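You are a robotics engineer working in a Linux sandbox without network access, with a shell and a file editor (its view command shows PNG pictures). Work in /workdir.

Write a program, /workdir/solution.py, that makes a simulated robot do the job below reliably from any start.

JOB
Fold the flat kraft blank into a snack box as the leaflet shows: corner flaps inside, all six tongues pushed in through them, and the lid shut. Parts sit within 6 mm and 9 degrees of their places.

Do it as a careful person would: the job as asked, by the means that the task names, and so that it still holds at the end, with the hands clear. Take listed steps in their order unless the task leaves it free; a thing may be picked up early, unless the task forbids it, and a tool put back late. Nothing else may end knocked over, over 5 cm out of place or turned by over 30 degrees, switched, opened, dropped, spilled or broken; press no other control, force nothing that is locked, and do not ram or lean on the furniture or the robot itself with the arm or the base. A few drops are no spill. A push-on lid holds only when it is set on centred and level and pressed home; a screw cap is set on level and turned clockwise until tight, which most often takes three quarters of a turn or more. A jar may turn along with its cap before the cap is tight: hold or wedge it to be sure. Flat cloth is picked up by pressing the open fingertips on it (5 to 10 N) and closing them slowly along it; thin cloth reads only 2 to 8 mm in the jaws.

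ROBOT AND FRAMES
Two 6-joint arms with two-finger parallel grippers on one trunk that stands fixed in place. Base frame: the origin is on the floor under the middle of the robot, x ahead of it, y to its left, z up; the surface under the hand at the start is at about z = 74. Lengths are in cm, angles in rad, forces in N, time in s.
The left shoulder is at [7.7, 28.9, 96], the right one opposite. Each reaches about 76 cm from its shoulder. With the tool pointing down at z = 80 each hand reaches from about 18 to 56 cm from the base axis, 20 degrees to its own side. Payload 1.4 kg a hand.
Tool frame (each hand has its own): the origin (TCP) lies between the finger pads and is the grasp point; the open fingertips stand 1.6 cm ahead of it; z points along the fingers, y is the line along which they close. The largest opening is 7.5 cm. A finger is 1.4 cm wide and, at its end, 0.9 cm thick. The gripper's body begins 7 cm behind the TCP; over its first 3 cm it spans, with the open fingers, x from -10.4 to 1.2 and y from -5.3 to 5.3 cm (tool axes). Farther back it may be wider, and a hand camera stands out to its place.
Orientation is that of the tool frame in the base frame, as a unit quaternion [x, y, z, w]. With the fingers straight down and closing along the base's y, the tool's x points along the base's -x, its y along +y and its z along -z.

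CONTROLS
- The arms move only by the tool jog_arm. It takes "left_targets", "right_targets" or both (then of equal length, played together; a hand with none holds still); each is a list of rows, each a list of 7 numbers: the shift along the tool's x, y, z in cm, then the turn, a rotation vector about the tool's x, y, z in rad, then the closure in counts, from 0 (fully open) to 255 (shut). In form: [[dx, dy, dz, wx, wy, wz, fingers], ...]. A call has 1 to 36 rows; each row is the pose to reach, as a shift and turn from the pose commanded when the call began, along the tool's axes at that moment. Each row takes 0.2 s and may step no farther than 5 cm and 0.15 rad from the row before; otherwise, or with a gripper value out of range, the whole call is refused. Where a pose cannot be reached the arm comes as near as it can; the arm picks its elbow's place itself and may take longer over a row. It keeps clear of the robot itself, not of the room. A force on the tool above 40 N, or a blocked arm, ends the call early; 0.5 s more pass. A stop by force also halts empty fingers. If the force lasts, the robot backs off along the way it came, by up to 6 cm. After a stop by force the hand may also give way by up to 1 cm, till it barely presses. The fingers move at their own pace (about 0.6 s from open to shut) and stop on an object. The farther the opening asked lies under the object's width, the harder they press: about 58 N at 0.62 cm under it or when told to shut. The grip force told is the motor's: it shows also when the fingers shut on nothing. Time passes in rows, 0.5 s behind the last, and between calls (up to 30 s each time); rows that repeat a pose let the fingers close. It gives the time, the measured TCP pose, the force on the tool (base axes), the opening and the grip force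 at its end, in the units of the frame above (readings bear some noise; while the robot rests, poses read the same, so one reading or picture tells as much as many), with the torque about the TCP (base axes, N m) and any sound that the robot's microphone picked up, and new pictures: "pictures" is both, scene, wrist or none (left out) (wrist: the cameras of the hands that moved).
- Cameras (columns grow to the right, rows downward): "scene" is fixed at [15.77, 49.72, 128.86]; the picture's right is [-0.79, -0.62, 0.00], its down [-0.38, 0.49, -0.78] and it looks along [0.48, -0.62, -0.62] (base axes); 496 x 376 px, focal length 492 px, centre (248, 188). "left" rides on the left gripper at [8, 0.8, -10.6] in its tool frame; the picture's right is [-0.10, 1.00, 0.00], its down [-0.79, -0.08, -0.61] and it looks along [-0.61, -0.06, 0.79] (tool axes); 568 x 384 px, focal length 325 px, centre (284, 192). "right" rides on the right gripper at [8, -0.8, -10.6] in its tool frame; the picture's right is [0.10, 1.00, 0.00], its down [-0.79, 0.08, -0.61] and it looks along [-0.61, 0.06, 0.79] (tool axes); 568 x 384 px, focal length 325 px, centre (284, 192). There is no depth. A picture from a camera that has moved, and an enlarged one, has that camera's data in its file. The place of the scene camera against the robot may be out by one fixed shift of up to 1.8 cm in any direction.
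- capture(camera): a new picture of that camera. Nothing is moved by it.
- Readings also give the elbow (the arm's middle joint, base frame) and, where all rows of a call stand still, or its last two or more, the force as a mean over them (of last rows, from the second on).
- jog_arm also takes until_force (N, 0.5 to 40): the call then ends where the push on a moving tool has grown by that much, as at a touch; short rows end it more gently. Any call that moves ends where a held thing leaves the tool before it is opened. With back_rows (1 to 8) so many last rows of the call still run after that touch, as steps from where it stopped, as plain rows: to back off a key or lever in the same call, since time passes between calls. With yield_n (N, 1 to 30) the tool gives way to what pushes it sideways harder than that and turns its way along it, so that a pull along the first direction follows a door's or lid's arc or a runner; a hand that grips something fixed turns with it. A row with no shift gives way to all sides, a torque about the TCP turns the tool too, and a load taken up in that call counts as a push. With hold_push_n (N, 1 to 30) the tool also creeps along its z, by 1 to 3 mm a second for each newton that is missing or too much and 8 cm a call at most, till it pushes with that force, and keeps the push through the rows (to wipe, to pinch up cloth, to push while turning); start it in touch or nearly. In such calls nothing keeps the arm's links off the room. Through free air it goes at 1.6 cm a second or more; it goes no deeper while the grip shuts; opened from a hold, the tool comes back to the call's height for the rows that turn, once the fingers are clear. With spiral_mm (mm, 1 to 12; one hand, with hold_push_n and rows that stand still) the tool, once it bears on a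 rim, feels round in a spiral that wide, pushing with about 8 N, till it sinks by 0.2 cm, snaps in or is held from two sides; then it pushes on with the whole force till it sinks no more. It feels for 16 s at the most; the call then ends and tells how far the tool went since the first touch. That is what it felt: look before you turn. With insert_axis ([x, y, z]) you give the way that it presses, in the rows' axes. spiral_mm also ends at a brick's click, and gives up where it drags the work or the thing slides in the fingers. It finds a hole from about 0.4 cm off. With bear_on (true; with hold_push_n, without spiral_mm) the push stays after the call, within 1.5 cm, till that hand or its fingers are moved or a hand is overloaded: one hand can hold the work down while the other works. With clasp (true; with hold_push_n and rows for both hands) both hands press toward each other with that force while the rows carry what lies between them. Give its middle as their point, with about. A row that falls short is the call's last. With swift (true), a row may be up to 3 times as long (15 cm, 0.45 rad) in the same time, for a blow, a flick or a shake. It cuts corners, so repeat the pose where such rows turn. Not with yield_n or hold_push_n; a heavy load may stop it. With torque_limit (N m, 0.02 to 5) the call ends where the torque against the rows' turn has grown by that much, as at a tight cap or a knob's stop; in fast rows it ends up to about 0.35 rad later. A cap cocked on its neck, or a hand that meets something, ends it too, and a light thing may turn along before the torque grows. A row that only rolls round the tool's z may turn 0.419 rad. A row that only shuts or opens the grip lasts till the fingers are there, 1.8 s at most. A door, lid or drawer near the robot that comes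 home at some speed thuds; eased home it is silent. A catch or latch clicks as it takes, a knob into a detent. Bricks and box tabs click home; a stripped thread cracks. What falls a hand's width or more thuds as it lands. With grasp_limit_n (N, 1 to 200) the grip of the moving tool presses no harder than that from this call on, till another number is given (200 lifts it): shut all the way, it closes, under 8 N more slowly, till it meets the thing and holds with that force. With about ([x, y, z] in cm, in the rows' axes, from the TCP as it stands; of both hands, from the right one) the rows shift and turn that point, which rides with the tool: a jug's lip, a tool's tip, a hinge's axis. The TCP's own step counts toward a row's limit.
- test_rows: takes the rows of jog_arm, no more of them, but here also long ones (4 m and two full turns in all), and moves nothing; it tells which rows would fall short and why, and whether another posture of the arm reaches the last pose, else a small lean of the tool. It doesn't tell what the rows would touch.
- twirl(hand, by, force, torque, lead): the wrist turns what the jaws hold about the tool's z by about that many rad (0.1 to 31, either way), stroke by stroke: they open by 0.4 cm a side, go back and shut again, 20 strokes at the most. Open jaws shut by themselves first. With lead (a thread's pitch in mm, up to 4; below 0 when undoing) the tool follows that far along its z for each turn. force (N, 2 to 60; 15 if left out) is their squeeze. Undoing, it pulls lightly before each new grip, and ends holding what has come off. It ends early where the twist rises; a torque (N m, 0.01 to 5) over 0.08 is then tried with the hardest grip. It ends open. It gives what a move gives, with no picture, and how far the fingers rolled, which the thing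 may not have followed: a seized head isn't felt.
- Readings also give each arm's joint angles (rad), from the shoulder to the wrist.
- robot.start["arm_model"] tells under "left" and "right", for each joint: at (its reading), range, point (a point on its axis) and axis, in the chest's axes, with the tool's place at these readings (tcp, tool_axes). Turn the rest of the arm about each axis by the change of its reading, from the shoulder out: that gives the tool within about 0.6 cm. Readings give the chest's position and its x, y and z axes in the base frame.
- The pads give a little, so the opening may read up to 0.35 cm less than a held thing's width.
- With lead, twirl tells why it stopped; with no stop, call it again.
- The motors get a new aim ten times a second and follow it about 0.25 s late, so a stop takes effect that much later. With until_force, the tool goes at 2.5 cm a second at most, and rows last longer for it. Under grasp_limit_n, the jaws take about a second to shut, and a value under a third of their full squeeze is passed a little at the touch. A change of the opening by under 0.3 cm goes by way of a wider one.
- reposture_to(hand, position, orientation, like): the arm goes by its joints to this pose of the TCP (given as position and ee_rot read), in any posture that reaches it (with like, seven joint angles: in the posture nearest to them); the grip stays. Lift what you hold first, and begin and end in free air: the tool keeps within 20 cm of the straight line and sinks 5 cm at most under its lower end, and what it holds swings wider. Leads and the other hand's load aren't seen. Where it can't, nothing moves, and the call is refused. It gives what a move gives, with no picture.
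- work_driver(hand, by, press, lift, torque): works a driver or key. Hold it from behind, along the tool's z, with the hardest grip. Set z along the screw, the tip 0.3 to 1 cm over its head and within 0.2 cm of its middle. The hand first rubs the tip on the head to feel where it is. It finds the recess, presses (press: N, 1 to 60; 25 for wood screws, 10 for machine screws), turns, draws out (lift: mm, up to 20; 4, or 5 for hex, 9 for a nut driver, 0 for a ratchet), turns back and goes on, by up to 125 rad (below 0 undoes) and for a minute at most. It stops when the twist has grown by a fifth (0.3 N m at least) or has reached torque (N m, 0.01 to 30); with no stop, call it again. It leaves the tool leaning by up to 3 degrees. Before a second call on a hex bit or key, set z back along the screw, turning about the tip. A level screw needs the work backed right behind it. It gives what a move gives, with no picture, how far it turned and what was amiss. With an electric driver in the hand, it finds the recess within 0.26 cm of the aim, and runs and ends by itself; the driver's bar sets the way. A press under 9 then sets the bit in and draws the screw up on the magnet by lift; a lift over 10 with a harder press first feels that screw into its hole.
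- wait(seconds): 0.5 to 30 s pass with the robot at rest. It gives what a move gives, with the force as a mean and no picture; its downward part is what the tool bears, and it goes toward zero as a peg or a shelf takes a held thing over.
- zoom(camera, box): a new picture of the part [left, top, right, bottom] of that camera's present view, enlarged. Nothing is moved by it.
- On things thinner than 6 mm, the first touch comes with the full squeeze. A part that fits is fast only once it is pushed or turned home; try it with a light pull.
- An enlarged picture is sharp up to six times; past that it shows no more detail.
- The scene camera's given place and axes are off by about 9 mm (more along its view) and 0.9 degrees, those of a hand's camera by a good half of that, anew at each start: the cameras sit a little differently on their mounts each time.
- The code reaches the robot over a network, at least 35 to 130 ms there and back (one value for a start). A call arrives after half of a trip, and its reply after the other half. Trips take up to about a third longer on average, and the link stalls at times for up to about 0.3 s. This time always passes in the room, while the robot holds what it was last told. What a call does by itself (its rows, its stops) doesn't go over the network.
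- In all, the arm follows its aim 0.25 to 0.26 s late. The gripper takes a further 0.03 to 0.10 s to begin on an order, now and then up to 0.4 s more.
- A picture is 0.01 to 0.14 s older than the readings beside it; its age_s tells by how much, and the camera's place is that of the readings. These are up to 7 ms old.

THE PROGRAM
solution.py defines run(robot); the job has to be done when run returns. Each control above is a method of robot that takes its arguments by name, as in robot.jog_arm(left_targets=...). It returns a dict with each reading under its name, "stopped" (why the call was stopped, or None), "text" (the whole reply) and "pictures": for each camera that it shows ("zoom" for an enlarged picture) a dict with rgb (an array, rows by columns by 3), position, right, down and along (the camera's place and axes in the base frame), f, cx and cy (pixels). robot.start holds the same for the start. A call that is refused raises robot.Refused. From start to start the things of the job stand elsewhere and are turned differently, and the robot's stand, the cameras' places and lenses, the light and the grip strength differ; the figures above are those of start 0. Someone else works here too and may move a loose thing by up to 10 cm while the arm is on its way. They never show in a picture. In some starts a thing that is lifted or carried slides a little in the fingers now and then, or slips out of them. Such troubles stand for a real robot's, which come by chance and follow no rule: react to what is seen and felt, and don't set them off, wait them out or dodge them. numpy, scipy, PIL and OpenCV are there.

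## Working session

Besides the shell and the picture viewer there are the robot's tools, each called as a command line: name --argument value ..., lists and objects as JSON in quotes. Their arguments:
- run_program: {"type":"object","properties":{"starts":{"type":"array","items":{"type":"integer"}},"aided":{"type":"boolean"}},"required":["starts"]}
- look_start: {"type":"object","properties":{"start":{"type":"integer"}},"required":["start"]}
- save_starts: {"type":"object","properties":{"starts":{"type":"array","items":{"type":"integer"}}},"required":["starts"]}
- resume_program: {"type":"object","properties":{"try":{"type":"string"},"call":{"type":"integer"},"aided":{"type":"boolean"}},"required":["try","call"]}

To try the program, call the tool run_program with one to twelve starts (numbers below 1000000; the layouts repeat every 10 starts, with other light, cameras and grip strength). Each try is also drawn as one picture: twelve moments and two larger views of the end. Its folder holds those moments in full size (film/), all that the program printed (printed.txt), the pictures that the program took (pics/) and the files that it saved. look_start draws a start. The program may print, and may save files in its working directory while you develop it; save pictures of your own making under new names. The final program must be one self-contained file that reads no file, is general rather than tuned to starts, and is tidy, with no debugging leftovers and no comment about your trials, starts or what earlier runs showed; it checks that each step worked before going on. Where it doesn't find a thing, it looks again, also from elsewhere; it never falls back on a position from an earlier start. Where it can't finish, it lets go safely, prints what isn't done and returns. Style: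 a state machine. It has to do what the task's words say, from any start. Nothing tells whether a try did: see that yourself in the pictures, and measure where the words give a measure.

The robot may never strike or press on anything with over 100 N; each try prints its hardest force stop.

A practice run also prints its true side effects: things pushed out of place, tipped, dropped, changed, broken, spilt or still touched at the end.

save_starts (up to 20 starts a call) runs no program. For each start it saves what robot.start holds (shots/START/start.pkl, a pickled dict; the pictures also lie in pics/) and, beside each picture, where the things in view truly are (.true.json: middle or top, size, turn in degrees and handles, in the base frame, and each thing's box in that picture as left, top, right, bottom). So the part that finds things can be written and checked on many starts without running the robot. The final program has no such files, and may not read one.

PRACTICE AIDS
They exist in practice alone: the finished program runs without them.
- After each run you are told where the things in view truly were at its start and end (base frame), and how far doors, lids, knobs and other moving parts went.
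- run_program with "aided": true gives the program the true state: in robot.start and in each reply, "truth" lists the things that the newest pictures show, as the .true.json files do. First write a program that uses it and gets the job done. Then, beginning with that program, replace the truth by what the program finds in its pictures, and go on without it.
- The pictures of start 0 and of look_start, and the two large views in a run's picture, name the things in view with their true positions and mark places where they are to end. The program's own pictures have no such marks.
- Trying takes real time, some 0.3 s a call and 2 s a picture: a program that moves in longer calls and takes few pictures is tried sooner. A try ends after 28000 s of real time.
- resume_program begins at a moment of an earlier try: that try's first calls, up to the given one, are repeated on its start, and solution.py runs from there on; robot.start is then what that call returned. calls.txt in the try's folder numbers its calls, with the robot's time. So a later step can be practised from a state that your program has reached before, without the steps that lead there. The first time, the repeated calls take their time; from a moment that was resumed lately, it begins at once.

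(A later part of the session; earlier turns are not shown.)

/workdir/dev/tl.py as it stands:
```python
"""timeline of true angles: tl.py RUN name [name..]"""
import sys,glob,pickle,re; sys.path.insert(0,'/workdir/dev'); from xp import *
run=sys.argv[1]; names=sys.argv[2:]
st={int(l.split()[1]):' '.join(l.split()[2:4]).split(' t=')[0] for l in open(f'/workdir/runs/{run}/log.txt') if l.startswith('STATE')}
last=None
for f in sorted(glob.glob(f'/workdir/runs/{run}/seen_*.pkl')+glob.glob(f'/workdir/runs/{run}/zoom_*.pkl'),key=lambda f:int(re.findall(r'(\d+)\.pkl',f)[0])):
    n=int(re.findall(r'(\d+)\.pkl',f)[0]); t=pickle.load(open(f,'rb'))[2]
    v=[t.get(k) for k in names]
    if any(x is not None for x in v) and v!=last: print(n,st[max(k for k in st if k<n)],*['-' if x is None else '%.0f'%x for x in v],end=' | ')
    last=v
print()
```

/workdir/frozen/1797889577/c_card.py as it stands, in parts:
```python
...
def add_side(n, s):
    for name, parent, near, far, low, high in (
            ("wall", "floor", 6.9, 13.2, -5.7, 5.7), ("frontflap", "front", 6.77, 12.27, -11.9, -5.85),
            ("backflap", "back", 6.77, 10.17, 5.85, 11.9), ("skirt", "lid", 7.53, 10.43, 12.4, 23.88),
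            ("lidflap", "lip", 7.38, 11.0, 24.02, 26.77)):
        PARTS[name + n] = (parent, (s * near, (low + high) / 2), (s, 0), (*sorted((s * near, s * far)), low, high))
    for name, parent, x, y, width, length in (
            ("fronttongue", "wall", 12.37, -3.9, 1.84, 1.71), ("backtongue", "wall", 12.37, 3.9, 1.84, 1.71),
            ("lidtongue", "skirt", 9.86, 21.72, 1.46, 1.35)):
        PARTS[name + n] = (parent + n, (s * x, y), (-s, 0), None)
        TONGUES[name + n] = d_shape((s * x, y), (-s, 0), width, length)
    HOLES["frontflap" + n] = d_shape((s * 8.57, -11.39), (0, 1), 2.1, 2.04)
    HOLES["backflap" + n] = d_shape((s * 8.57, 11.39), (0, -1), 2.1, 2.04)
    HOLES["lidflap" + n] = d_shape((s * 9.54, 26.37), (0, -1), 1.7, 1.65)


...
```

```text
truly, at the start (base frame, cm): kraft snack box middle [51.2, -1.0, 74.0], turned 6.0 degrees; large gold collar middle [48.5, -25.0, 75.7], turned -90.0 degrees; kraft snack box left back tongue middle [39.3, 1.8, 75.0], turned to -0.0 degrees (shut 65.0, open 0.0); kraft snack box left lid skirt middle [40.5, 16.0, 74.3], turned to 12.0 degrees (shut 90.0, open 0.0); kraft snack box left back corner flap middle [42.0, 6.6, 74.0], turned to 0.0 degrees (shut 90.0, open 0.0); kraft snack box left front corner flap middle [42.4, -10.5, 74.7], turned to -0.0 degrees (shut 90.0, open 0.0); kraft snack box left lid tongue middle [39.9, 19.7, 74.4], turned to -0.0 degrees (shut 36.0, open 0.0); kraft snack box left wall middle [41.4, -2.0, 74.7], turned to 12.0 degrees (shut 90.0, open 0.0); kraft snack box left front tongue middle [40.1, -6.0, 75.0], turned to -0.0 degrees (shut 65.0, open 0.0); kraft snack box left lid corner flap middle [39.7, 23.3, 74.3], turned to -0.0 degrees (shut 90.0, open 0.0); kraft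 snack box front wall middle [52.0, -9.7, 74.7], turned to 12.0 degrees (shut 90.0, open 0.0); kraft snack box back wall middle [50.3, 7.9, 74.0], turned to -0.0 degrees (shut 90.0, open 0.0); kraft snack box lid middle [49.5, 16.9, 74.0], turned to -0.0 degrees (shut 90.0, open 0.0); kraft snack box lid lip middle [48.7, 24.1, 74.4], turned to 12.0 degrees (shut 90.0, open 0.0); tower base middle [49.5, -44.5, 75.7], turned -90.0 degrees; kraft snack box right back corner flap middle [58.8, 8.3, 74.0], turned to 0.0 degrees (shut 90.0, open 0.0)
truly, at the end (base frame, cm): kraft snack box right lid tongue middle [40.2, 11.2, 78.6], turned to 32.6 degrees (shut 36.0, open 0.0); kraft snack box lid lip middle [47.3, 13.8, 78.9], turned to 83.4 degrees (shut 90.0, open 0.0); kraft snack box right lid skirt middle [40.0, 7.4, 79.0], turned to 90.1 degrees (shut 90.0, open 0.0); large gold collar middle [48.5, -25.0, 75.7], turned -90.0 degrees; kraft snack box front wall middle [47.3, 13.5, 77.2], turned to 88.6 degrees (shut 90.0, open 0.0); kraft snack box right wall middle [40.7, 7.4, 77.1], turned to 90.3 degrees (shut 90.0, open 0.0); kraft snack box lid middle [47.6, 7.8, 80.4], turned to 91.3 degrees (shut 90.0, open 0.0); kraft snack box right back corner flap middle [41.0, 3.3, 76.9], turned to 90.0 degrees (shut 90.0, open 0.0); kraft snack box left lid corner flap middle [54.6, 12.5, 78.8], turned to 94.0 degrees (shut 90.0, open 0.0); kraft snack box left lid tongue middle [54.8, 11.8, 78.5], turned to 42.7 degrees (shut 36.0, open 0.0); kraft snack box back wall middle [47.8, 2.0, 77.3], turned to 89.0 degrees (shut 90.0, open 0.0); kraft snack box left lid skirt middle [55.3, 8.1, 79.0], turned to 82.5 degrees (shut 90.0, open 0.0); tower base middle [49.5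, -44.5, 75.7], turned -90.0 degrees; kraft tape roll middle [59.5, 39.5, 75.8], turned -90.0 degrees; small gold collar middle [66.0, -27.5, 75.5], turned -90.0 degrees; thumb nut middle [67.0, -41.5, 75.8], turned 90.0 degrees
truly, parts that move: kraft snack box left back tongue turns from 65 (shut) to 0 (open) degrees: -0 at the start, -0 to 88.9 on the way, 67.8 at the end; kraft snack box left lid skirt turns from 90 (shut) to 0 (open) degrees: 12 at the start, 12 to 152.8 on the way, 82.5 at the end; kraft snack box left back corner flap turns from 90 (shut) to 0 (open) degrees: 0 at the start, 0 to 149.7 on the way, 89.8 at the end; kraft snack box left front corner flap turns from 90 (shut) to 0 (open) degrees: -0 at the start, -0.1 to 157.4 on the way, 89.9 at the end; kraft snack box left lid tongue turns from 36 (shut) to 0 (open) degrees: -0 at the start, -0 to 97.4 on the way, 42.7 at the end; kraft snack box left wall turns from 90 (shut) to 0 (open) degrees: 12 at the start, 12 to 139.2 on the way, 90.2 at the end; kraft snack box left front tongue turns from 65 (shut) to 0 (open) degrees: -0 at the start, -0 to 102.1 on the way, 71.5 at the end; kraft snack box left lid corner flap turns from 90 (shut) to 0 (open) degrees: -0 at the start, -0.1 to 162.6 on the way, 94 at the end

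start 59: the program ran to its end; ended at 1861 s after 981 calls; force stops 0; side effects: none; picture: runs/078_start59/film.png
truly, at the start (base frame, cm): kraft snack box middle [45.8, -3.4, 74.0], turned -21.0 degrees; kraft snack box left back tongue middle [36.4, 4.5, 75.0], turned to -0.0 degrees (shut 65.0, open 0.0); large gold collar middle [43.5, -25.0, 75.7], turned -90.0 degrees; kraft snack box left wall middle [36.6, 0.2, 74.7], turned to 12.0 degrees (shut 90.0, open 0.0); kraft snack box left back corner flap middle [41.0, 7.6, 74.0], turned to 0.0 degrees (shut 90.0, open 0.0); kraft snack box front wall middle [42.6, -11.6, 74.7], turned to 12.0 degrees (shut 90.0, open 0.0); kraft snack box left front tongue middle [33.6, -2.8, 75.0], turned to -0.0 degrees (shut 65.0, open 0.0); kraft snack box left front corner flap middle [33.7, -7.9, 74.7], turned to -0.0 degrees (shut 90.0, open 0.0); kraft snack box left lid skirt middle [44.0, 16.6, 74.3], turned to 12.0 degrees (shut 90.0, open 0.0); kraft snack box right front corner flap middle [51.6, -14.9, 74.7], turned to -0.0 degrees (shut 90.0, open 0.0); kraft snack box left lid tongue middle [45.0, 20.2, 74.4], turned to -0.0 degrees (shut 36.0, open 0.0); kraft snack box back wall middle [49.0, 4.9, 74.0], turned to -0.0 degrees (shut 90.0, open 0.0); kraft snack box left lid corner flap middle [46.5, 23.4, 74.3], turned to -0.0 degrees (shut 90.0, open 0.0); kraft snack box right front tongue middle [55.1, -11.2, 75.0], turned to -0.0 degrees (shut 65.0, open 0.0); kraft snack box lid middle [52.3, 13.4, 74.0], turned to -0.0 degrees (shut 90.0, open 0.0); kraft snack box right wall middle [54.9, -7.0, 74.7], turned to 12.0 degrees (shut 90.0, open 0.0)
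truly, at the end (base frame, cm): large gold collar middle [43.5, -25.0, 75.7], turned -90.0 degrees; kraft snack box right lid tongue middle [39.9, 11.6, 78.6], turned to 32.9 degrees (shut 36.0, open 0.0); kraft snack box lid lip middle [47.0, 14.4, 78.9], turned to 83.4 degrees (shut 90.0, open 0.0); kraft snack box right lid skirt middle [39.9, 7.9, 79.0], turned to 90.3 degrees (shut 90.0, open 0.0); kraft snack box front wall middle [47.0, 14.1, 77.2], turned to 88.7 degrees (shut 90.0, open 0.0); kraft snack box right wall middle [40.5, 7.9, 77.1], turned to 90.1 degrees (shut 90.0, open 0.0); kraft snack box lid middle [47.4, 8.4, 80.4], turned to 91.3 degrees (shut 90.0, open 0.0); kraft snack box right back corner flap middle [40.9, 3.8, 76.9], turned to 89.5 degrees (shut 90.0, open 0.0); kraft snack box left lid corner flap middle [54.4, 13.2, 78.8], turned to 91.9 degrees (shut 90.0, open 0.0); kraft snack box left lid tongue middle [54.6, 12.5, 78.5], turned to 34.2 degrees (shut 36.0, open 0.0); tower base middle [44.5, -44.5, 75.7], turned -90.0 degrees; kraft snack box left lid skirt middle [55.1, 8.8, 79.0], turned to 84.0 degrees (shut 90.0, open 0.0); kraft snack box back wall middle [47.7, 2.6, 77.3], turned to 89.0 degrees (shut 90.0, open 0.0); kraft tape roll middle [54.5, 39.5, 75.8], turned -90.0 degrees; small gold collar middle [61.0, -27.5, 75.5], turned -90.0 degrees; thumb nut middle [62.0, -41.5, 75.8], turned 90.0 degrees
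truly, parts that move: kraft snack box left back tongue turns from 65 (shut) to 0 (open) degrees: -0 at the start, -0 to 94.1 on the way, 66.8 at the end; kraft snack box left wall turns from 90 (shut) to 0 (open) degrees: 12 at the start, 12 to 137.8 on the way, 90.2 at the end; kraft snack box left back corner flap turns from 90 (shut) to 0 (open) degrees: 0 at the start, 0 to 149.2 on the way, 89.7 at the end; kraft snack box front wall turns from 90 (shut) to 0 (open) degrees: 12 at the start, 0.4 to 91.1 on the way, 88.7 at the end; kraft snack box left front tongue turns from 65 (shut) to 0 (open) degrees: -0 at the start, -0 to 93 on the way, 71.1 at the end; kraft snack box left front corner flap turns from 90 (shut) to 0 (open) degrees: -0 at the start, -0.2 to 151 on the way, 89.8 at the end; kraft snack box left lid skirt turns from 90 (shut) to 0 (open) degrees: 12 at the start, 12 to 151.4 on the way, 84 at the end; kraft snack box right front corner flap turns from 90 (shut) to 0 (open) degrees: -0 at the start, -0 to 151.7 on the way, 89.7 at the end
```

```bash
cd /workdir; grep "TROUBLE\|FINAL\|Not done" runs/078_start5*/log.txt | cut -c1-330 | sed 's/runs.078_start//; s/.log.txt//'; for s in 50 51 52 53 54 55 56 57 58 59; do echo "== $s"; grep "^   \(poked\|taken\|eased\|unpoked\|stood\)" runs/078_start$s/log.txt | sed 's/gap=.*//; s/box=.*//; s/lidflap/f/g; s/skirt/s/g; s/lidtongue/t/g; s/^ *//' | tr '\n' '|'; echo; done
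```

```text
50:FINAL OK floor=89 front=89 lid=91 lip=83 wallL=90 frontflapL=90? backflapL=90 skirtL=90 lidflapL=92 fronttongueL=68? backtongueL=66? lidtongueL=35 wallR=90 frontflapR=90 backflapR=90 skirtR=90 lidflapR=92 fronttongueR=66? backtongueR=66? lidtongueR=36 ([47.3, 7.5, 74.0], -177.0, 0)
51:FINAL BAD fronttongueL floor=89 front=89 lid=91 lip=84 wallL=90 frontflapL=90? backflapL=90 skirtL=91 lidflapL=92 fronttongueL=53? backtongueL=64? lidtongueL=32 wallR=90 frontflapR=90 backflapR=90 skirtR=90 lidflapR=92 fronttongueR=63? backtongueR=66? lidtongueR=34 ([50.6, 7.0, 74.0], -178.0, 0)
52:FINAL OK floor=89 front=89 lid=91 lip=83 wallL=90 frontflapL=90? backflapL=90 skirtL=82 lidflapL=92 fronttongueL=67? backtongueL=71? lidtongueL=37 wallR=90 frontflapR=90 backflapR=90 skirtR=90 lidflapR=92 fronttongueR=66? backtongueR=72? lidtongueR=41 ([50.5, 6.1, 74.0], -178.0, 0)
53:FINAL OK floor=89 front=89 lid=91 lip=83 wallL=90 frontflapL=90? backflapL=90 skirtL=84 lidflapL=92 fronttongueL=71? backtongueL=71? lidtongueL=36 wallR=90 frontflapR=90 backflapR=90 skirtR=90 lidflapR=92 fronttongueR=66? backtongueR=66? lidtongueR=38 ([46.9, 7.3, 74.0], -178.0, 0)
54:FINAL OK floor=89 front=89 lid=91 lip=83 wallL=90 frontflapL=90? backflapL=90 skirtL=90 lidflapL=92 fronttongueL=70? backtongueL=67? lidtongueL=35 wallR=90 frontflapR=90 backflapR=90 skirtR=90 lidflapR=92 fronttongueR=65? backtongueR=70? lidtongueR=37 ([50.7, 7.2, 74.0], -178.0, 0)
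55:TROUBLE 707 the card is not to be seen < tuck_flap survey
55:FINAL OK floor=89 front=89 lid=91 lip=83 wallL=90 frontflapL=90? backflapL=90 skirtL=83 lidflapL=91 fronttongueL=67? backtongueL=68? lidtongueL=35 wallR=90 frontflapR=90 backflapR=90 skirtR=88 lidflapR=91 fronttongueR=65? backtongueR=69? lidtongueR=41 ([46.4, 8.3, 74.0], -177.0, 0)
56:TROUBLE 520 a move ended early: stopped in row 2 (left hand): the force on the tool passed its limit at 40 N (the readings are from after the stop); the commanded pose is now the measured one < roll_up lift catch move play
56:FINAL OK floor=89 front=89 lid=91 lip=83 wallL=90 frontflapL=90? backflapL=90 skirtL=91 lidflapL=92 fronttongueL=67? backtongueL=70? lidtongueL=33 wallR=90 frontflapR=90 backflapR=90 skirtR=90 lidflapR=92 fronttongueR=69? backtongueR=64? lidtongueR=33 ([46.9, 7.8, 74.0], -177.0, 0)
57:FINAL OK floor=89 front=89 lid=91 lip=83 wallL=90 frontflapL=90? backflapL=90 skirtL=91 lidflapL=92 fronttongueL=62? backtongueL=66? lidtongueL=36 wallR=90 frontflapR=90 backflapR=90 skirtR=90 lidflapR=92 fronttongueR=65? backtongueR=67? lidtongueR=33 ([47.8, 7.6, 74.0], -178.0, 0)
58:TROUBLE 586 the fingers do not catch the card's edge < roll_up lift catch
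58:TROUBLE 642 the fingers do not catch the card's edge < roll_up lift catch
58:TROUBLE 687 a move ended early: time_s: 1180.3 left_position: [39.77, 5.33, 86.7] left_ee_rot: [0.653, 0.713, -0.188, 0.172] left_force: [-1.8, 0.2, -0.2] left_moment: [-0.02, 0.03, -0.03] left_opening: 0.01 left < roll_up move play
58:TROUBLE 740 the fingers do not catch the card's edge < roll_up lift catch
58:FINAL OK floor=89 front=89 lid=91 lip=83 wallL=90 frontflapL=90? backflapL=90 skirtL=82 lidflapL=94 fronttongueL=72? backtongueL=68? lidtongueL=43 wallR=90 frontflapR=90 backflapR=90 skirtR=90 lidflapR=92 fronttongueR=63? backtongueR=68? lidtongueR=33 ([47.5, 7.8, 74.0], -177.0, 0)
59:FINAL OK floor=89 front=89 lid=91 lip=83 wallL=90 frontflapL=90? backflapL=90 skirtL=84 lidflapL=92 fronttongueL=71? backtongueL=67? lidtongueL=34 wallR=90 frontflapR=90 backflapR=90 skirtR=90 lidflapR=92 fronttongueR=66? backtongueR=70? lidtongueR=33 ([47.4, 8.4, 74.0], -177.0, 0)
== 50
taken lip=31.1 fL=91.6 fR=91.5 sL=86.7 sR=87.5 |poked lip=91.1 sR=90.9 tR=78.1 fR=93.1  |eased lip=90.5 sR=90.9 tR=66.9 fR=93.2  |unpoked lip=90.4 sR=89.9 tR=45.3 fR=93.2  |taken lip=90.2 fL=91.6 fR=93.2 sL=86.7 sR=89.9 |poked lip=91.5 sL=90.8 tL=77.9 fL=92.6  |eased lip=90.4 sL=90.8 tL=51.6 fL=92.4  |unpoked lip=90.4 sL=90.1 tL=44.2 fL=91.9  |stood lid=0.5 lip=83.1 sL=90.1 sR=90.2 |
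== 51
taken lip=36.0 fL=93.4 fR=92.1 sL=90.0 sR=87.5 |poked lip=90.5 sR=90.8 tR=76.2 fR=92.7  |eased lip=90.4 sR=90.0 tR=48.8 fR=92.3  |unpoked lip=90.2 sR=89.8 tR=44.1 fR=92.3  |taken lip=90.3 fL=93.4 fR=92.3 sL=90.0 sR=89.8 |poked lip=90.7 sL=90.9 tL=71.8 fL=97.0  |eased lip=90.2 sL=90.9 tL=59.7 fL=96.3  |unpoked lip=90.2 sL=90.9 tL=39.5 fL=93.6  |stood lid=0.6 lip=83.3 sL=90.8 sR=90.0 |
== 52
taken lip=36.3 fL=93.9 fR=92.0 sL=86.4 sR=86.1 |poked lip=91.7 sR=90.9 tR=85.8 fR=92.5  |eased lip=91.6 sR=90.8 tR=57.5 fR=92.5  |unpoked lip=91.6 sR=90.8 tR=51.9 fR=92.5  |taken lip=90.5 fL=93.9 fR=92.2 sL=86.4 sR=89.1 |poked lip=90.8 sL=90.9 tL=72.4 fL=97.9  |eased lip=90.8 sL=91.0 tL=65.1 fL=99.1  |unpoked lip=90.8 sL=83.3 tL=39.3 fL=94.0  |stood lid=0.3 lip=83.0 sL=83.3 sR=90.1 |
== 53
taken lip=36.5 fL=94.3 fR=91.0 sL=90.2 sR=88.8 |poked lip=91.4 sR=90.8 tR=84.7 fR=91.1  |eased lip=91.0 sR=90.8 tR=48.8 fR=92.0  |unpoked lip=90.9 sR=90.8 tR=48.8 fR=91.8  |taken lip=90.3 fL=94.3 fR=91.0 sL=90.2 sR=88.2 |poked lip=91.1 sL=91.0 tL=75.5 fL=98.8  |eased lip=91.0 sL=90.9 tL=66.6 fL=97.9  |unpoked lip=90.8 sL=84.3 tL=41.9 fL=94.4  |stood lid=0.9 lip=83.0 sL=83.5 sR=90.0 |
== 54
taken lip=35.8 fL=91.5 fR=93.2 sL=86.2 sR=90.5 |poked lip=91.2 sR=90.9 tR=84.5 fR=94.3  |eased lip=90.8 sR=90.9 tR=60.5 fR=93.4  |unpoked lip=90.7 sR=90.1 tR=47.5 fR=93.1  |taken lip=90.2 fL=91.4 fR=93.1 sL=86.2 sR=90.1 |poked lip=91.3 sL=90.8 tL=75.1 fL=92.9  |eased lip=90.6 sL=90.8 tL=57.4 fL=92.6  |unpoked lip=90.5 sL=89.8 tL=44.8 fL=91.7  |stood lid=0.1 lip=83.1 sL=89.7 sR=90.2 |
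== 55
taken lip=36.6 fL=93.5 fR=91.3 sL=87.7 sR=88.1 |poked lip=91.6 sR=90.8 tR=87.8 fR=91.7  |eased lip=90.9 sR=90.8 tR=61.1 fR=91.7  |unpoked lip=90.9 sR=90.8 tR=52.2 fR=91.5  |taken lip=90.3 fL=93.4 fR=91.5 sL=87.6 sR=88.3 |poked lip=91.5 sL=91.0 tL=73.9 fL=98.0  |eased lip=90.5 sL=90.9 tL=52.6 fL=97.3  |unpoked lip=90.4 sL=86.0 tL=41.3 fL=93.6  |stood lid=0.6 lip=83.0 sL=84.1 sR=90.7 |
== 56
taken lip=35.7 fL=91.5 fR=91.8 sL=85.4 sR=89.1 |poked lip=91.1 sR=90.9 tR=74.2 fR=93.0  |eased lip=90.7 sR=90.8 tR=59.8 fR=92.7  |unpoked lip=90.7 sR=90.8 tR=41.2 fR=91.8  |taken lip=89.6 fL=91.5 fR=91.8 sL=85.4 sR=90.8 |poked lip=89.9 sL=90.9 tL=74.3 fL=93.4  |eased lip=89.6 sL=90.8 tL=44.0 fL=92.5  |unpoked lip=89.6 sL=90.8 tL=41.9 fL=92.2  |stood lid=0.3 lip=83.2 sL=90.8 sR=90.2 |
== 57
taken lip=36.8 fL=93.1 fR=91.6 sL=87.2 sR=88.9 |poked lip=90.9 sR=90.8 tR=72.7 fR=92.6  |eased lip=90.6 sR=90.8 tR=51.3 fR=92.3  |unpoked lip=90.6 sR=89.5 tR=41.0 fR=91.7  |taken lip=90.5 fL=93.1 fR=91.7 sL=87.2 sR=89.5 |poked lip=91.6 sL=90.9 tL=79.8 fL=97.8  |eased lip=90.7 sL=90.9 tL=59.9 fL=96.7  |unpoked lip=90.6 sL=90.9 tL=45.4 fL=96.0  |stood lid=1.0 lip=83.2 sL=90.9 sR=90.0 |
== 58
taken lip=36.4 fL=90.8 fR=90.5 sL=89.4 sR=87.6 |poked lip=91.6 sR=90.8 tR=73.2 fR=91.4  |eased lip=91.4 sR=90.8 tR=53.7 fR=91.6  |unpoked lip=91.5 sR=90.4 tR=40.6 fR=91.6  |taken lip=90.4 fL=90.8 fR=92.8 sL=89.4 sR=90.4 |poked lip=90.2 sL=91.0 tL=94.4 fL=100.7  |eased lip=90.3 sL=91.0 tL=66.9 fL=99.1  |unpoked lip=90.3 sL=82.5 tL=53.8 fL=96.6  |stood lid=0.2 lip=83.2 sL=82.5 sR=90.2 |
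== 59
taken lip=36.8 fL=93.8 fR=93.5 sL=87.6 sR=88.1 |poked lip=91.5 sR=90.9 tR=73.8 fR=93.7  |eased lip=90.6 sR=90.6 tR=53.1 fR=93.6  |unpoked lip=90.6 sR=90.1 tR=41.7 fR=93.6  |taken lip=90.4 fL=93.7 fR=93.0 sL=87.5 sR=90.1 |poked lip=90.6 sL=91.1 tL=72.6 fL=105.3  |eased lip=90.8 sL=91.0 tL=64.7 fL=98.3  |unpoked lip=90.7 sL=85.4 tL=40.1 fL=93.8  |stood lid=0.3 lip=83.2 sL=84.2 sR=90.3 |
```

```bash
cd /workdir; for s in 50 52 53 56 58 59; do echo "== $s"; grep "^   \(poke\|eased\|unpoked\|sight\)" runs/078_start$s/log.txt | tail -18 | grep -v "poke 20\|poke 55" | cut -c1-130; done; grep -il "click" runs/078_start50/* | head -3
```

```text
== 50
   sight (594, 667) [ 0.08  0.28 -0.21] 88.4 89.1
   poke 0 [-0.15 -0.23  0.08] [-0.11 -0.2  -0.36]
   poke 40 [-0.16 -0.26  0.16] [-0.2  -0.07 -0.32]
   poke 69 [-0.06 -0.14  0.09] [-0.13 -0.14 -0.33]
   poked lip=91.1 skirtR=90.9 lidtongueR=78.1 lidflapR=93.1  gap=7.51 off=[-0.06 -0.14  0.09]
   eased lip=90.5 skirtR=90.9 lidtongueR=66.9 lidflapR=93.2  gap=7.51 off=[ 0.04 -0.06  0.03]
   unpoked lip=90.4 skirtR=89.9 lidtongueR=45.3 lidflapR=93.2  gap=7.51 off=[-0.13 -0.09  0.01]
   sight (596, 673) [-0.19  0.17 -0.1 ] 87.0 89.7
   poke 0 [-0.14  0.21  0.09] [-0.17  0.07 -0.35]
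   poke 40 [-0.16  0.31  0.24] [-0.15  0.   -0.3 ]
   poke 69 [-0.14  0.18  0.1 ] [-0.15  0.02 -0.31]
   poked lip=91.5 skirtL=90.8 lidtongueL=77.9 lidflapL=92.6  gap=7.48 off=[-0.14  0.18  0.1 ]
   eased lip=90.4 skirtL=90.8 lidtongueL=51.6 lidflapL=92.4  gap=7.47 off=[ 0.05 -0.03  0.04]
   unpoked lip=90.4 skirtL=90.1 lidtongueL=44.2 lidflapL=91.9  gap=7.43 off=[0.04 0.05 0.03]
== 52
   sight (670, 700) [ 0.04 -0.23  0.01] 85.6 90.4
   poke 0 [-0.23 -0.28 -0.16] [-0.43 -0.12 -0.58]
   poke 40 [-0.23 -0.05 -0.08] [-0.46 -0.06 -0.57]
   poke 69 [-0.1  -0.09  0.11] [-0.44 -0.13 -0.59]
   poked lip=91.7 skirtR=90.9 lidtongueR=85.8 lidflapR=92.5  gap=7.47 off=[-0.1  -0.09  0.11]
   eased lip=91.6 skirtR=90.8 lidtongueR=57.5 lidflapR=92.5  gap=7.46 off=[-0.04  0.07  0.09]
   unpoked lip=91.6 skirtR=90.8 lidtongueR=51.9 lidflapR=92.5  gap=7.46 off=[-0.12  0.08 -0.05]
   sight (600, 661) [-0.15  0.05  0.07] 86.9 90.8
   poke 0 [-0.2   0.14 -0.13] [-0.09  0.24 -0.43]
   poke 40 [-0.09 -0.09 -0.17] [-0.07  0.16 -0.42]
   poke 69 [ 0.08 -0.04  0.1 ] [-0.03  0.27 -0.42]
   poked lip=90.8 skirtL=90.9 lidtongueL=72.4 lidflapL=97.9  gap=7.51 off=[ 0.08 -0.04  0.1 ]
   eased lip=90.8 skirtL=91.0 lidtongueL=65.1 lidflapL=99.1  gap=7.51 off=[ 0.1  -0.07  0.16]
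   unpoked lip=90.8 skirtL=83.3 lidtongueL=39.3 lidflapL=94.0  gap=7.51 off=[ 0.   -0.01  0.04]
== 53
   sight (594, 670) [ 0.08 -0.05 -0.06] 88.7 89.9
   poke 0 [-0.19 -0.1   0.24] [-0.12 -0.11 -0.25]
   poke 40 [-0.18 -0.11  0.27] [-0.19 -0.05 -0.24]
   poke 69 [-0.14  0.01  0.12] [-0.14 -0.06 -0.26]
   poked lip=91.4 skirtR=90.8 lidtongueR=84.7 lidflapR=91.1  gap=7.5 off=[-0.14  0.01  0.12]
   eased lip=91.0 skirtR=90.8 lidtongueR=48.8 lidflapR=92.0  gap=7.5 off=[-0.06  0.06  0.03]
   unpoked lip=90.9 skirtR=90.8 lidtongueR=48.8 lidflapR=91.8  gap=7.5 off=[-0.05 -0.01 -0.1 ]
   sight (636, 709) [ 0.18 -0.05  0.08] 90.5 91.2
   poke 0 [-0.09  0.15  0.04] [-0.33  0.15 -0.51]
   poke 40 [-0.15  0.23  0.23] [-0.35  0.11 -0.53]
   poke 69 [-0.07  0.13  0.05] [-0.36  0.12 -0.51]
   poked lip=91.1 skirtL=91.0 lidtongueL=75.5 lidflapL=98.8  gap=7.49 off=[-0.07  0.13  0.05]
   eased lip=91.0 skirtL=90.9 lidtongueL=66.6 lidflapL=97.9  gap=7.49 off=[0.08 0.06 0.1 ]
   unpoked lip=90.8 skirtL=84.3 lidtongueL=41.9 lidflapL=94.4  gap=7.49 off=[-0.    0.07  0.1 ]
== 56
   sight (571, 663) [-0.01 -0.14  0.04] 90.5 89.5
   poke 0 [-0.3  -0.25  0.03] [-0.25 -0.19 -0.53]
   poke 40 [-0.23 -0.39  0.33] [-0.24 -0.14 -0.52]
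   poke 69 [-0.12 -0.27  0.2 ] [-0.22 -0.19 -0.53]
   poked lip=91.1 skirtR=90.9 lidtongueR=74.2 lidflapR=93.0  gap=7.49 off=[-0.12 -0.27  0.2 ]
   eased lip=90.7 skirtR=90.8 lidtongueR=59.8 lidflapR=92.7  gap=7.49 off=[-0.06 -0.07  0.13]
   unpoked lip=90.7 skirtR=90.8 lidtongueR=41.2 lidflapR=91.8  gap=7.49 off=[-0.05 -0.04 -0.08]
   sight (625, 654) [-0.36  0.09  0.  ] 86.6 89.9
   poke 0 [-0.23  0.16  0.06] [-0.16  0.06 -0.38]
   poke 40 [-0.27  0.31  0.22] [-0.19 -0.06 -0.36]
   poke 69 [-0.22  0.18  0.1 ] [-0.18 -0.01 -0.35]
   poked lip=89.9 skirtL=90.9 lidtongueL=74.3 lidflapL=93.4  gap=7.52 off=[-0.22  0.18  0.1 ]
   eased lip=89.6 skirtL=90.8 lidtongueL=44.0 lidflapL=92.5  gap=7.52 off=[-0.03 -0.01 -0.08]
   unpoked lip=89.6 skirtL=90.8 lidtongueL=41.9 lidflapL=92.2  gap=7.52 off=[ 0.03  0.06 -0.01]
== 58
   sight (589, 669) [-0.05  0.25 -0.09] 89.7 90.5
   poke 0 [-0.16 -0.19  0.01] [-0.18 -0.18 -0.42]
   poke 40 [-0.27 -0.25  0.25] [-0.23 -0.13 -0.4 ]
   poke 69 [-0.28 -0.11  0.14] [-0.23 -0.15 -0.39]
   poked lip=91.6 skirtR=90.8 lidtongueR=73.2 lidflapR=91.4  gap=7.5 off=[-0.28 -0.11  0.14]
   eased lip=91.4 skirtR=90.8 lidtongueR=53.7 lidflapR=91.6  gap=7.5 off=[-0.07  0.08  0.04]
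   unpoked lip=91.5 skirtR=90.4 lidtongueR=40.6 lidflapR=91.6  gap=7.5 off=[ 0.09  0.06 -0.01]
   sight (649, 697) [-0.28 -0.05 -0.13] 89.8 90.6
   poke 0 [-0.15  0.19 -0.04] [ 0.    0.11 -0.31]
   poke 40 [-0.11  0.01 -0.02] [-0.    0.08 -0.3 ]
   poke 69 [-0.    0.01  0.04] [ 0.01  0.11 -0.3 ]
   poked lip=90.2 skirtL=91.0 lidtongueL=94.4 lidflapL=100.7  gap=7.48 off=[-0.    0.01  0.04]
   eased lip=90.3 skirtL=91.0 lidtongueL=66.9 lidflapL=99.1  gap=7.46 off=[ 0.09 -0.04  0.  ]
   unpoked lip=90.3 skirtL=82.5 lidtongueL=53.8 lidflapL=96.6  gap=7.46 off=[ 0.06 -0.08 -0.15]
== 59
   sight (606, 673) [ 0.01 -0.18 -0.01] 88.5 89.9
   poke 0 [-0.08 -0.05  0.14] [-0.28 -0.01 -0.27]
   poke 40 [-0.18 -0.21  0.23] [-0.25  0.05 -0.23]
   poke 69 [-0.21 -0.04  0.07] [-0.26  0.02 -0.25]
   poked lip=91.5 skirtR=90.9 lidtongueR=73.8 lidflapR=93.7  gap=7.5 off=[-0.21 -0.04  0.07]
   eased lip=90.6 skirtR=90.6 lidtongueR=53.1 lidflapR=93.6  gap=7.49 off=[-0.09  0.09  0.  ]
   unpoked lip=90.6 skirtR=90.1 lidtongueR=41.7 lidflapR=93.6  gap=7.49 off=[-0.08  0.14 -0.07]
   sight (622, 711) [-0.12 -0.06  0.06] 88.4 90.7
   poke 0 [-0.16  0.1  -0.08] [ 0.    0.15 -0.17]
   poke 40 [-0.06  0.2   0.24] [-0.    0.11 -0.15]
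   poke 69 [-0.01  0.08  0.12] [ 0.01  0.15 -0.16]
   poked lip=90.6 skirtL=91.1 lidtongueL=72.6 lidflapL=105.3  gap=7.52 off=[-0.01  0.08  0.12]
   eased lip=90.8 skirtL=91.0 lidtongueL=64.7 lidflapL=98.3  gap=7.52 off=[ 0.08 -0.04  0.09]
   unpoked lip=90.7 skirtL=85.4 lidtongueL=40.1 lidflapL=93.8  gap=7.52 off=[-0.01  0.04 -0.08]
runs/078_start50/seen_101.pkl
runs/078_start50/seen_155.pkl
runs/078_start50/seen_180.pklgrep: runs/078_start50/film: Is a directory
grep: runs/078_start50/pics: Is a directory
```

```bash
cd /workdir; python3 dev/tl.py 078_start51 fronttongueL frontflapL wallL; grep -n "GAUGE\|tucked\|door\|squeezed\|STATE.*tuck" runs/078_start51/log.txt | cut -c1-170; echo; awk '/STATE.*lean_wall/{p=1} /STATE.*slide_out/{p=0} p' runs/078_start56/log.txt | cut -c1-200 | tail -70
```

```text
99 place -0 - 25 | 127 set_corner_flap frontflapL -0 90 25 | 154 set_corner_flap frontflapR -0 90 25 | 211 set_corner_flap backflapR -0 90 25 | 272 bend_tongues wallR -0 90 25 | 359 bend_tongues wallL 56 90 74 | 399 lean_wall wallL 56 90 63 | 443 roll_up 56 90 82 | 463 shut_wall wallR - 90 82 | 481 slide_out - 104 90 | 509 set_skirt skirtR - 104 90 | 537 set_skirt skirtL - 104 90 | 592 set_lid_flap lidflapL - 104 90 | 639 push_lid_tongue lidtongueR 53 104 90 | 683 push_lid_tongue lidtongueL 53 104 90 | 703 stand_up 53 104 - | 723 tuck_flap frontflapR 53 104 - | 740 tuck_flap frontflapL 53 90 90 | 
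64:   GAUGE fronttongueR 62.5 62.1
66:   GAUGE backtongueR 65.5 65.7
80:   GAUGE fronttongueL 58.5 55.7
82:   GAUGE backtongueL 63.5 62.9
102:   door floor=90.6 front=91.1 wallL=82.1 frontflapL=89.5 backflapL=89.1 box=[49.7, 7.5] 95 t91 
105:   door floor=90.6 front=91.1 wallR=81.8 frontflapR=89.5 backflapR=89.0 box=[50.3, 7.2] 95 t91 
108:   squeezed floor=88.3 front=88.6 wallL=90.6 wallR=90.4 frontflapL=104.8 frontflapR=91.1 backflapL=96.8 backflapR=90.9 box=[50.7, 7.4] 97 t88 
143:   GAUGE lidtongueR 37.5 44.4
157:   GAUGE lidtongueL 37.5 39.4
161:STATE 703 tuck_flap frontflapR t=1003 cpu=65
162:   tucked wallR=90.4 frontflapR=90.0 fronttongueR=?  gap=0.15 off=[-0.06 -0.06 -0.35]
164:STATE 723 tuck_flap frontflapL t=1028 cpu=66
165:   tucked wallL=90.4 frontflapL=90.0 fronttongueL=?  gap=0.18 off=[ 0.15  0.01 -0.02]

  NOTE 586 None ['stops so far: 1, the hardest at 40 N']
   LAG left [ 0.54 -0.12  0.92] 4
  NOTE 587 None ['stops so far: 1, the hardest at 40 N']
  NOTE 588 None ['stops so far: 1, the hardest at 40 N']
  NOTE 589 None ['stops so far: 1, the hardest at 40 N']
  NOTE 590 None ['stops so far: 1, the hardest at 40 N']
   edge 3 0.23 -0.11
  NOTE 591 None ['stops so far: 1, the hardest at 40 N']
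   begun 0.08 0.3
  NOTE 592 None ['stops so far: 1, the hardest at 40 N']
   risen -0.3 0.22
  NOTE 593 None ['stops so far: 1, the hardest at 40 N']
   roll 0.73 [-0.43 -0.53  0.17]
  NOTE 594 None ['stops so far: 1, the hardest at 40 N']
   roll 15.61 [-0.52 -0.52  0.05]
  NOTE 595 None ['stops so far: 1, the hardest at 40 N']
   roll 30.49 [-0.28 -0.49 -0.21]
  NOTE 596 None ['stops so far: 1, the hardest at 40 N']
   roll 45.36 [-0.81 -0.52 -0.03]
  NOTE 597 None ['stops so far: 1, the hardest at 40 N']
   roll 60.24 [-2.24 -0.34 -0.36]
  NOTE 598 None ['stops so far: 1, the hardest at 40 N']
   roll 75.12 [-2.7  -0.23 -1.  ]
  NOTE 599 None ['stops so far: 1, the hardest at 40 N']
   roll 90.0 [-0.28 -0.3  -0.21]
  NOTE 600 None ['stops so far: 1, the hardest at 40 N']
  NOTE 601 None ['stops so far: 1, the hardest at 40 N']
   rolled [-0.4  -0.25 -0.16] [-0.15 -0.19 -0.42]
   rolled floor=90.7 front=91.1 wallL=63.9 wallR=64.5 box=[43.8, -1.6] 93 t92 
  NOTE 603 None ['stops so far: 1, the hardest at 40 N']
  NOTE 604 None ['stops so far: 1, the hardest at 40 N']
  NOTE 605 None ['stops so far: 1, the hardest at 40 N']
  NOTE 606 None ['stops so far: 1, the hardest at 40 N']
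  NOTE 607 None ['stops so far: 1, the hardest at 40 N']
  NOTE 608 None ['stops so far: 1, the hardest at 40 N']
   door floor=90.8 front=91.1 wallL=81.7 frontflapL=91.7 backflapL=89.1 box=[43.8, -1.5] 93 t91 
  NOTE 610 None ['stops so far: 1, the hardest at 40 N']
  NOTE 611 None ['stops so far: 1, the hardest at 40 N']
  NOTE 612 None ['stops so far: 1, the hardest at 40 N']
  NOTE 613 None ['stops so far: 1, the hardest at 40 N']
  NOTE 614 None ['stops so far: 1, the hardest at 40 N']
   LAG left [-0.03 -0.05  0.28] 1
  NOTE 615 None ['stops so far: 1, the hardest at 40 N']
  NOTE 616 None ['stops so far: 1, the hardest at 40 N']
   LAG left [ 0.11 -0.21 -0.22] 2
  NOTE 617 None ['stops so far: 1, the hardest at 40 N']
  NOTE 619 None ['stops so far: 1, the hardest at 40 N']
  NOTE 620 None ['stops so far: 1, the hardest at 40 N']
  SEEN 621 t=881 (1049, 1101) [49.1 -0.5] 93.8 front=87 backflapL=90
STATE 621 shut_wall wallR t=881 cpu=59
  NOTE 622 None ['stops so far: 1, the hardest at 40 N']
   LAG left [-0.21  0.07 -0.08] 3
  NOTE 623 None ['stops so far: 1, the hardest at 40 N']
  NOTE 624 None ['stops so far: 1, the hardest at 40 N']
  NOTE 625 None ['stops so far: 1, the hardest at 40 N']
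  NOTE 626 None ['stops so far: 1, the hardest at 40 N']
  NOTE 627 None ['stops so far: 1, the hardest at 40 N']
  NOTE 628 None ['stops so far: 1, the hardest at 40 N']
   door floor=89.6 front=91.1 wallR=81.9 frontflapR=89.5 backflapR=88.9 box=[44.0, -1.5] 93 t89 
  NOTE 630 None ['stops so far: 1, the hardest at 40 N']
  NOTE 631 None ['stops so far: 1, the hardest at 40 N']
  NOTE 632 None ['stops so far: 1, the hardest at 40 N']
  NOTE 633 None ['stops so far: 1, the hardest at 40 N']
  NOTE 634 None ['stops so far: 1, the hardest at 40 N']
  NOTE 635 None ['stops so far: 1, the hardest at 40 N']
  NOTE 636 None ['stops so far: 1, the hardest at 40 N']
  NOTE 637 None ['stops so far: 1, the hardest at 40 N']
  NOTE 639 None ['stops so far: 1, the hardest at 40 N']
  NOTE 640 None ['stops so far: 1, the hardest at 40 N']
  SEEN 641 t=908 (1055, 1090) [49.1 -0.5] 93.8
```

```bash
cd /workdir; awk '/STATE.*roll_up/{p=1} /STATE.*slide_out/{p=0} p' runs/078_start58/log.txt | cut -c1-900 | grep -v "^   roll " | head -90
```

```text
STATE 459 roll_up  t=694 cpu=43
   LAG left [ 0.74 -0.4   1.05] 1059
   edge 3 -0.98 -0.1
   begun -0.5 -0.39
   risen -2.24 -1.6
   rolled [-1.55  1.17 -1.49] [-0.1  -0.11 -0.28]
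   rolled floor=-0.0 front=4.2 wallL=63.3 wallR=64.0 box=[50.5, 5.4] 89 t0 
   door floor=0.0 front=? wallL=63.4 frontflapL=92.6 backflapL=85.1 box=[50.5, 5.4] 89 t0 
   LAG left [-0.13  0.33  0.28] 1
   LAG left [-0.05  0.18 -0.05] 2
  SEEN 503 t=743 (1668, 1773) [50.1  5.9] 89.8 floor=0 front=5? wallL=64 wallR=65 lidflapR=0
STATE 503 roll_up  t=744 cpu=50
   LAG left [-0.1   0.07 -0.03] 3
   LAG left [-0.58  0.44 -0.94] 4
   edge 3 -0.43 0.13
   begun -0.77 -0.05
   risen -1.17 -0.03
   rolled [-0.72  0.53 -0.57] [-0.06 -0.13 -0.23]
   rolled floor=-0.0 front=4.2 wallL=63.5 wallR=64.0 box=[50.6, 5.4] 89 t0 
   door floor=-0.0 front=? wallL=63.5 frontflapL=92.5 backflapL=85.1 box=[50.6, 5.4] 89 t0 
   LAG left [ 0.19 -0.23  0.5 ] 1
   LAG left [ 0.18 -0.07  0.16] 2
  SEEN 547 t=789 (1672, 1770) [50.1  5.9] 89.8 floor=0 front=4? wallL=64
STATE 547 roll_up  t=789 cpu=55
   LAG left [-0.09 -0.01  0.12] 3
   LAG left [ 1.15 -0.2   1.63] 4
   edge 3 -1.08 -0.15
   LAG left [-0.08  0.05 -0.16] 1
   edge 4 -1.31 -0.2
   LAG left [-0.08 -0.21  0.24] 2
   edge 5 -1.56 -0.17
   LAG left [-0.23 -0.18  0.03] 3
   edge 4 -1.46 -0.13
   edge 5 -1.6 -0.2
TROUBLE 586 the fingers do not catch the card's edge < roll_up lift catch
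roll up: the fingers do not catch the card's edge
STATE 594 look_again  t=839 cpu=56
   LAG left [-0.48  0.07 -0.26] 6
  SEEN 603 t=849 (1673, 1752) [49.4  5.8] 91.0
STATE 603 roll_up  t=849 cpu=57
   LAG left [ 0.69 -0.17  1.37] 8
   edge 3 -1.3 -0.19
   LAG left [ 0.08 -0.15 -0.17] 1
   edge 4 -1.15 -0.25
   LAG left [-0.24  0.03 -0.22] 2
   edge 5 -1.51 -0.31
   LAG left [ 0.02 -0.19 -0.18] 3
   edge 4 -1.4 -0.19
   edge 5 -1.35 -0.21
TROUBLE 642 the fingers do not catch the card's edge < roll_up lift catch
roll up: the fingers do not catch the card's edge
STATE 650 look_again  t=906 cpu=58
   LAG left [-0.29  0.3   0.34] 5
   LAG left [-0.4   0.18 -0.42] 6
  SEEN 658 t=914 (1772, 1837) [48.5  5.1] 91.7 lid=-8
STATE 658 roll_up  t=914 cpu=59
   LAG left [-0.98  0.49 -1.89] 8
   edge 3 0.26 0.23
   begun -0.68 0.3
   risen -1.13 -0.01
   rolled [-1.02  0.83 -0.91] [-0.18  0.02 -0.23]
   rolled floor=-0.0 front=6.5 wallL=64.3 wallR=64.7 box=[49.0, 4.6] 91 t0 
   shoved [ 2.49 -0.13 -0.16] [-1.02  0.7  -1.06] [-1.23 -0.3  -0.31]
  NOTE 687 None ['right hand out of reach, approached as far as the arm can: row 8 (row 8: the arm would meet the other arm; short by 0.4 cm and 0.017 rad)']
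TROUBLE 687 a move ended early: time_s: 1180.3 left_position: [39.77, 5.33, 86.7] left_ee_rot: [0.653, 0.713, -0.188, 0.172] left_force: [-1.8, 0.2, -0.2] left_moment: [-0.02, 0.03, -0.03] left_opening: 0.01 left < roll_up move play
roll up: a move ended early: time_s: 1180.3
left_position: [39.77, 5.33, 86.7]
left_ee_rot: [0.653, 0.713, -0.188, 0.172]
left_force: [-1.8, 0.2, -0.2]
left_moment: [-0.02, 0.03, -0.03]
left_opening: 0.01
left_gripper_force: 0.1
left_joint angles: [0.536, 0.478, 0.0, 1.698, 0.684, 1.133, -0.885]
left_elbow: [18.31, 22.44, 119.48]
right_position: [35.35, 4.43, 79.49]
right_ee_rot: [0.756, -0.571, -0.002, -0.319]
right_force: [2.3, 3.0, -1.0]
right_moment: [-0.11, -0.03, -0.01]
right_opening: 0.0
right_gripper_force: 0.1
right_joint angles: [0.944, 0.538, 0.0, 2.093, -0.14, 1.58, -0.904]
right_elbow: [15.0, -17.32, 118.88]
right hand out of reach, approached as far as the arm can: row 8 (row 8: the arm would meet the other arm; short by 0.4 cm and 0.017 rad)
right joints allow a turn about the tool's z of: [0.0, -1.047]
chest position: [-0.03, 0.01, 96.02]
chest axes: [[1.0, 0.0, 0.0], [0.0, 1.0, 0.0], [0.0, 0.0, 1.0]]
STATE 693 look_again  t=955 cpu=61
   LAG left [ 0.09 -0.17  0.51] 1
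   LAG right [-0.24  0.25 -0.03] 0
   LAG left [-0.03  0.01  0.13] 2
```

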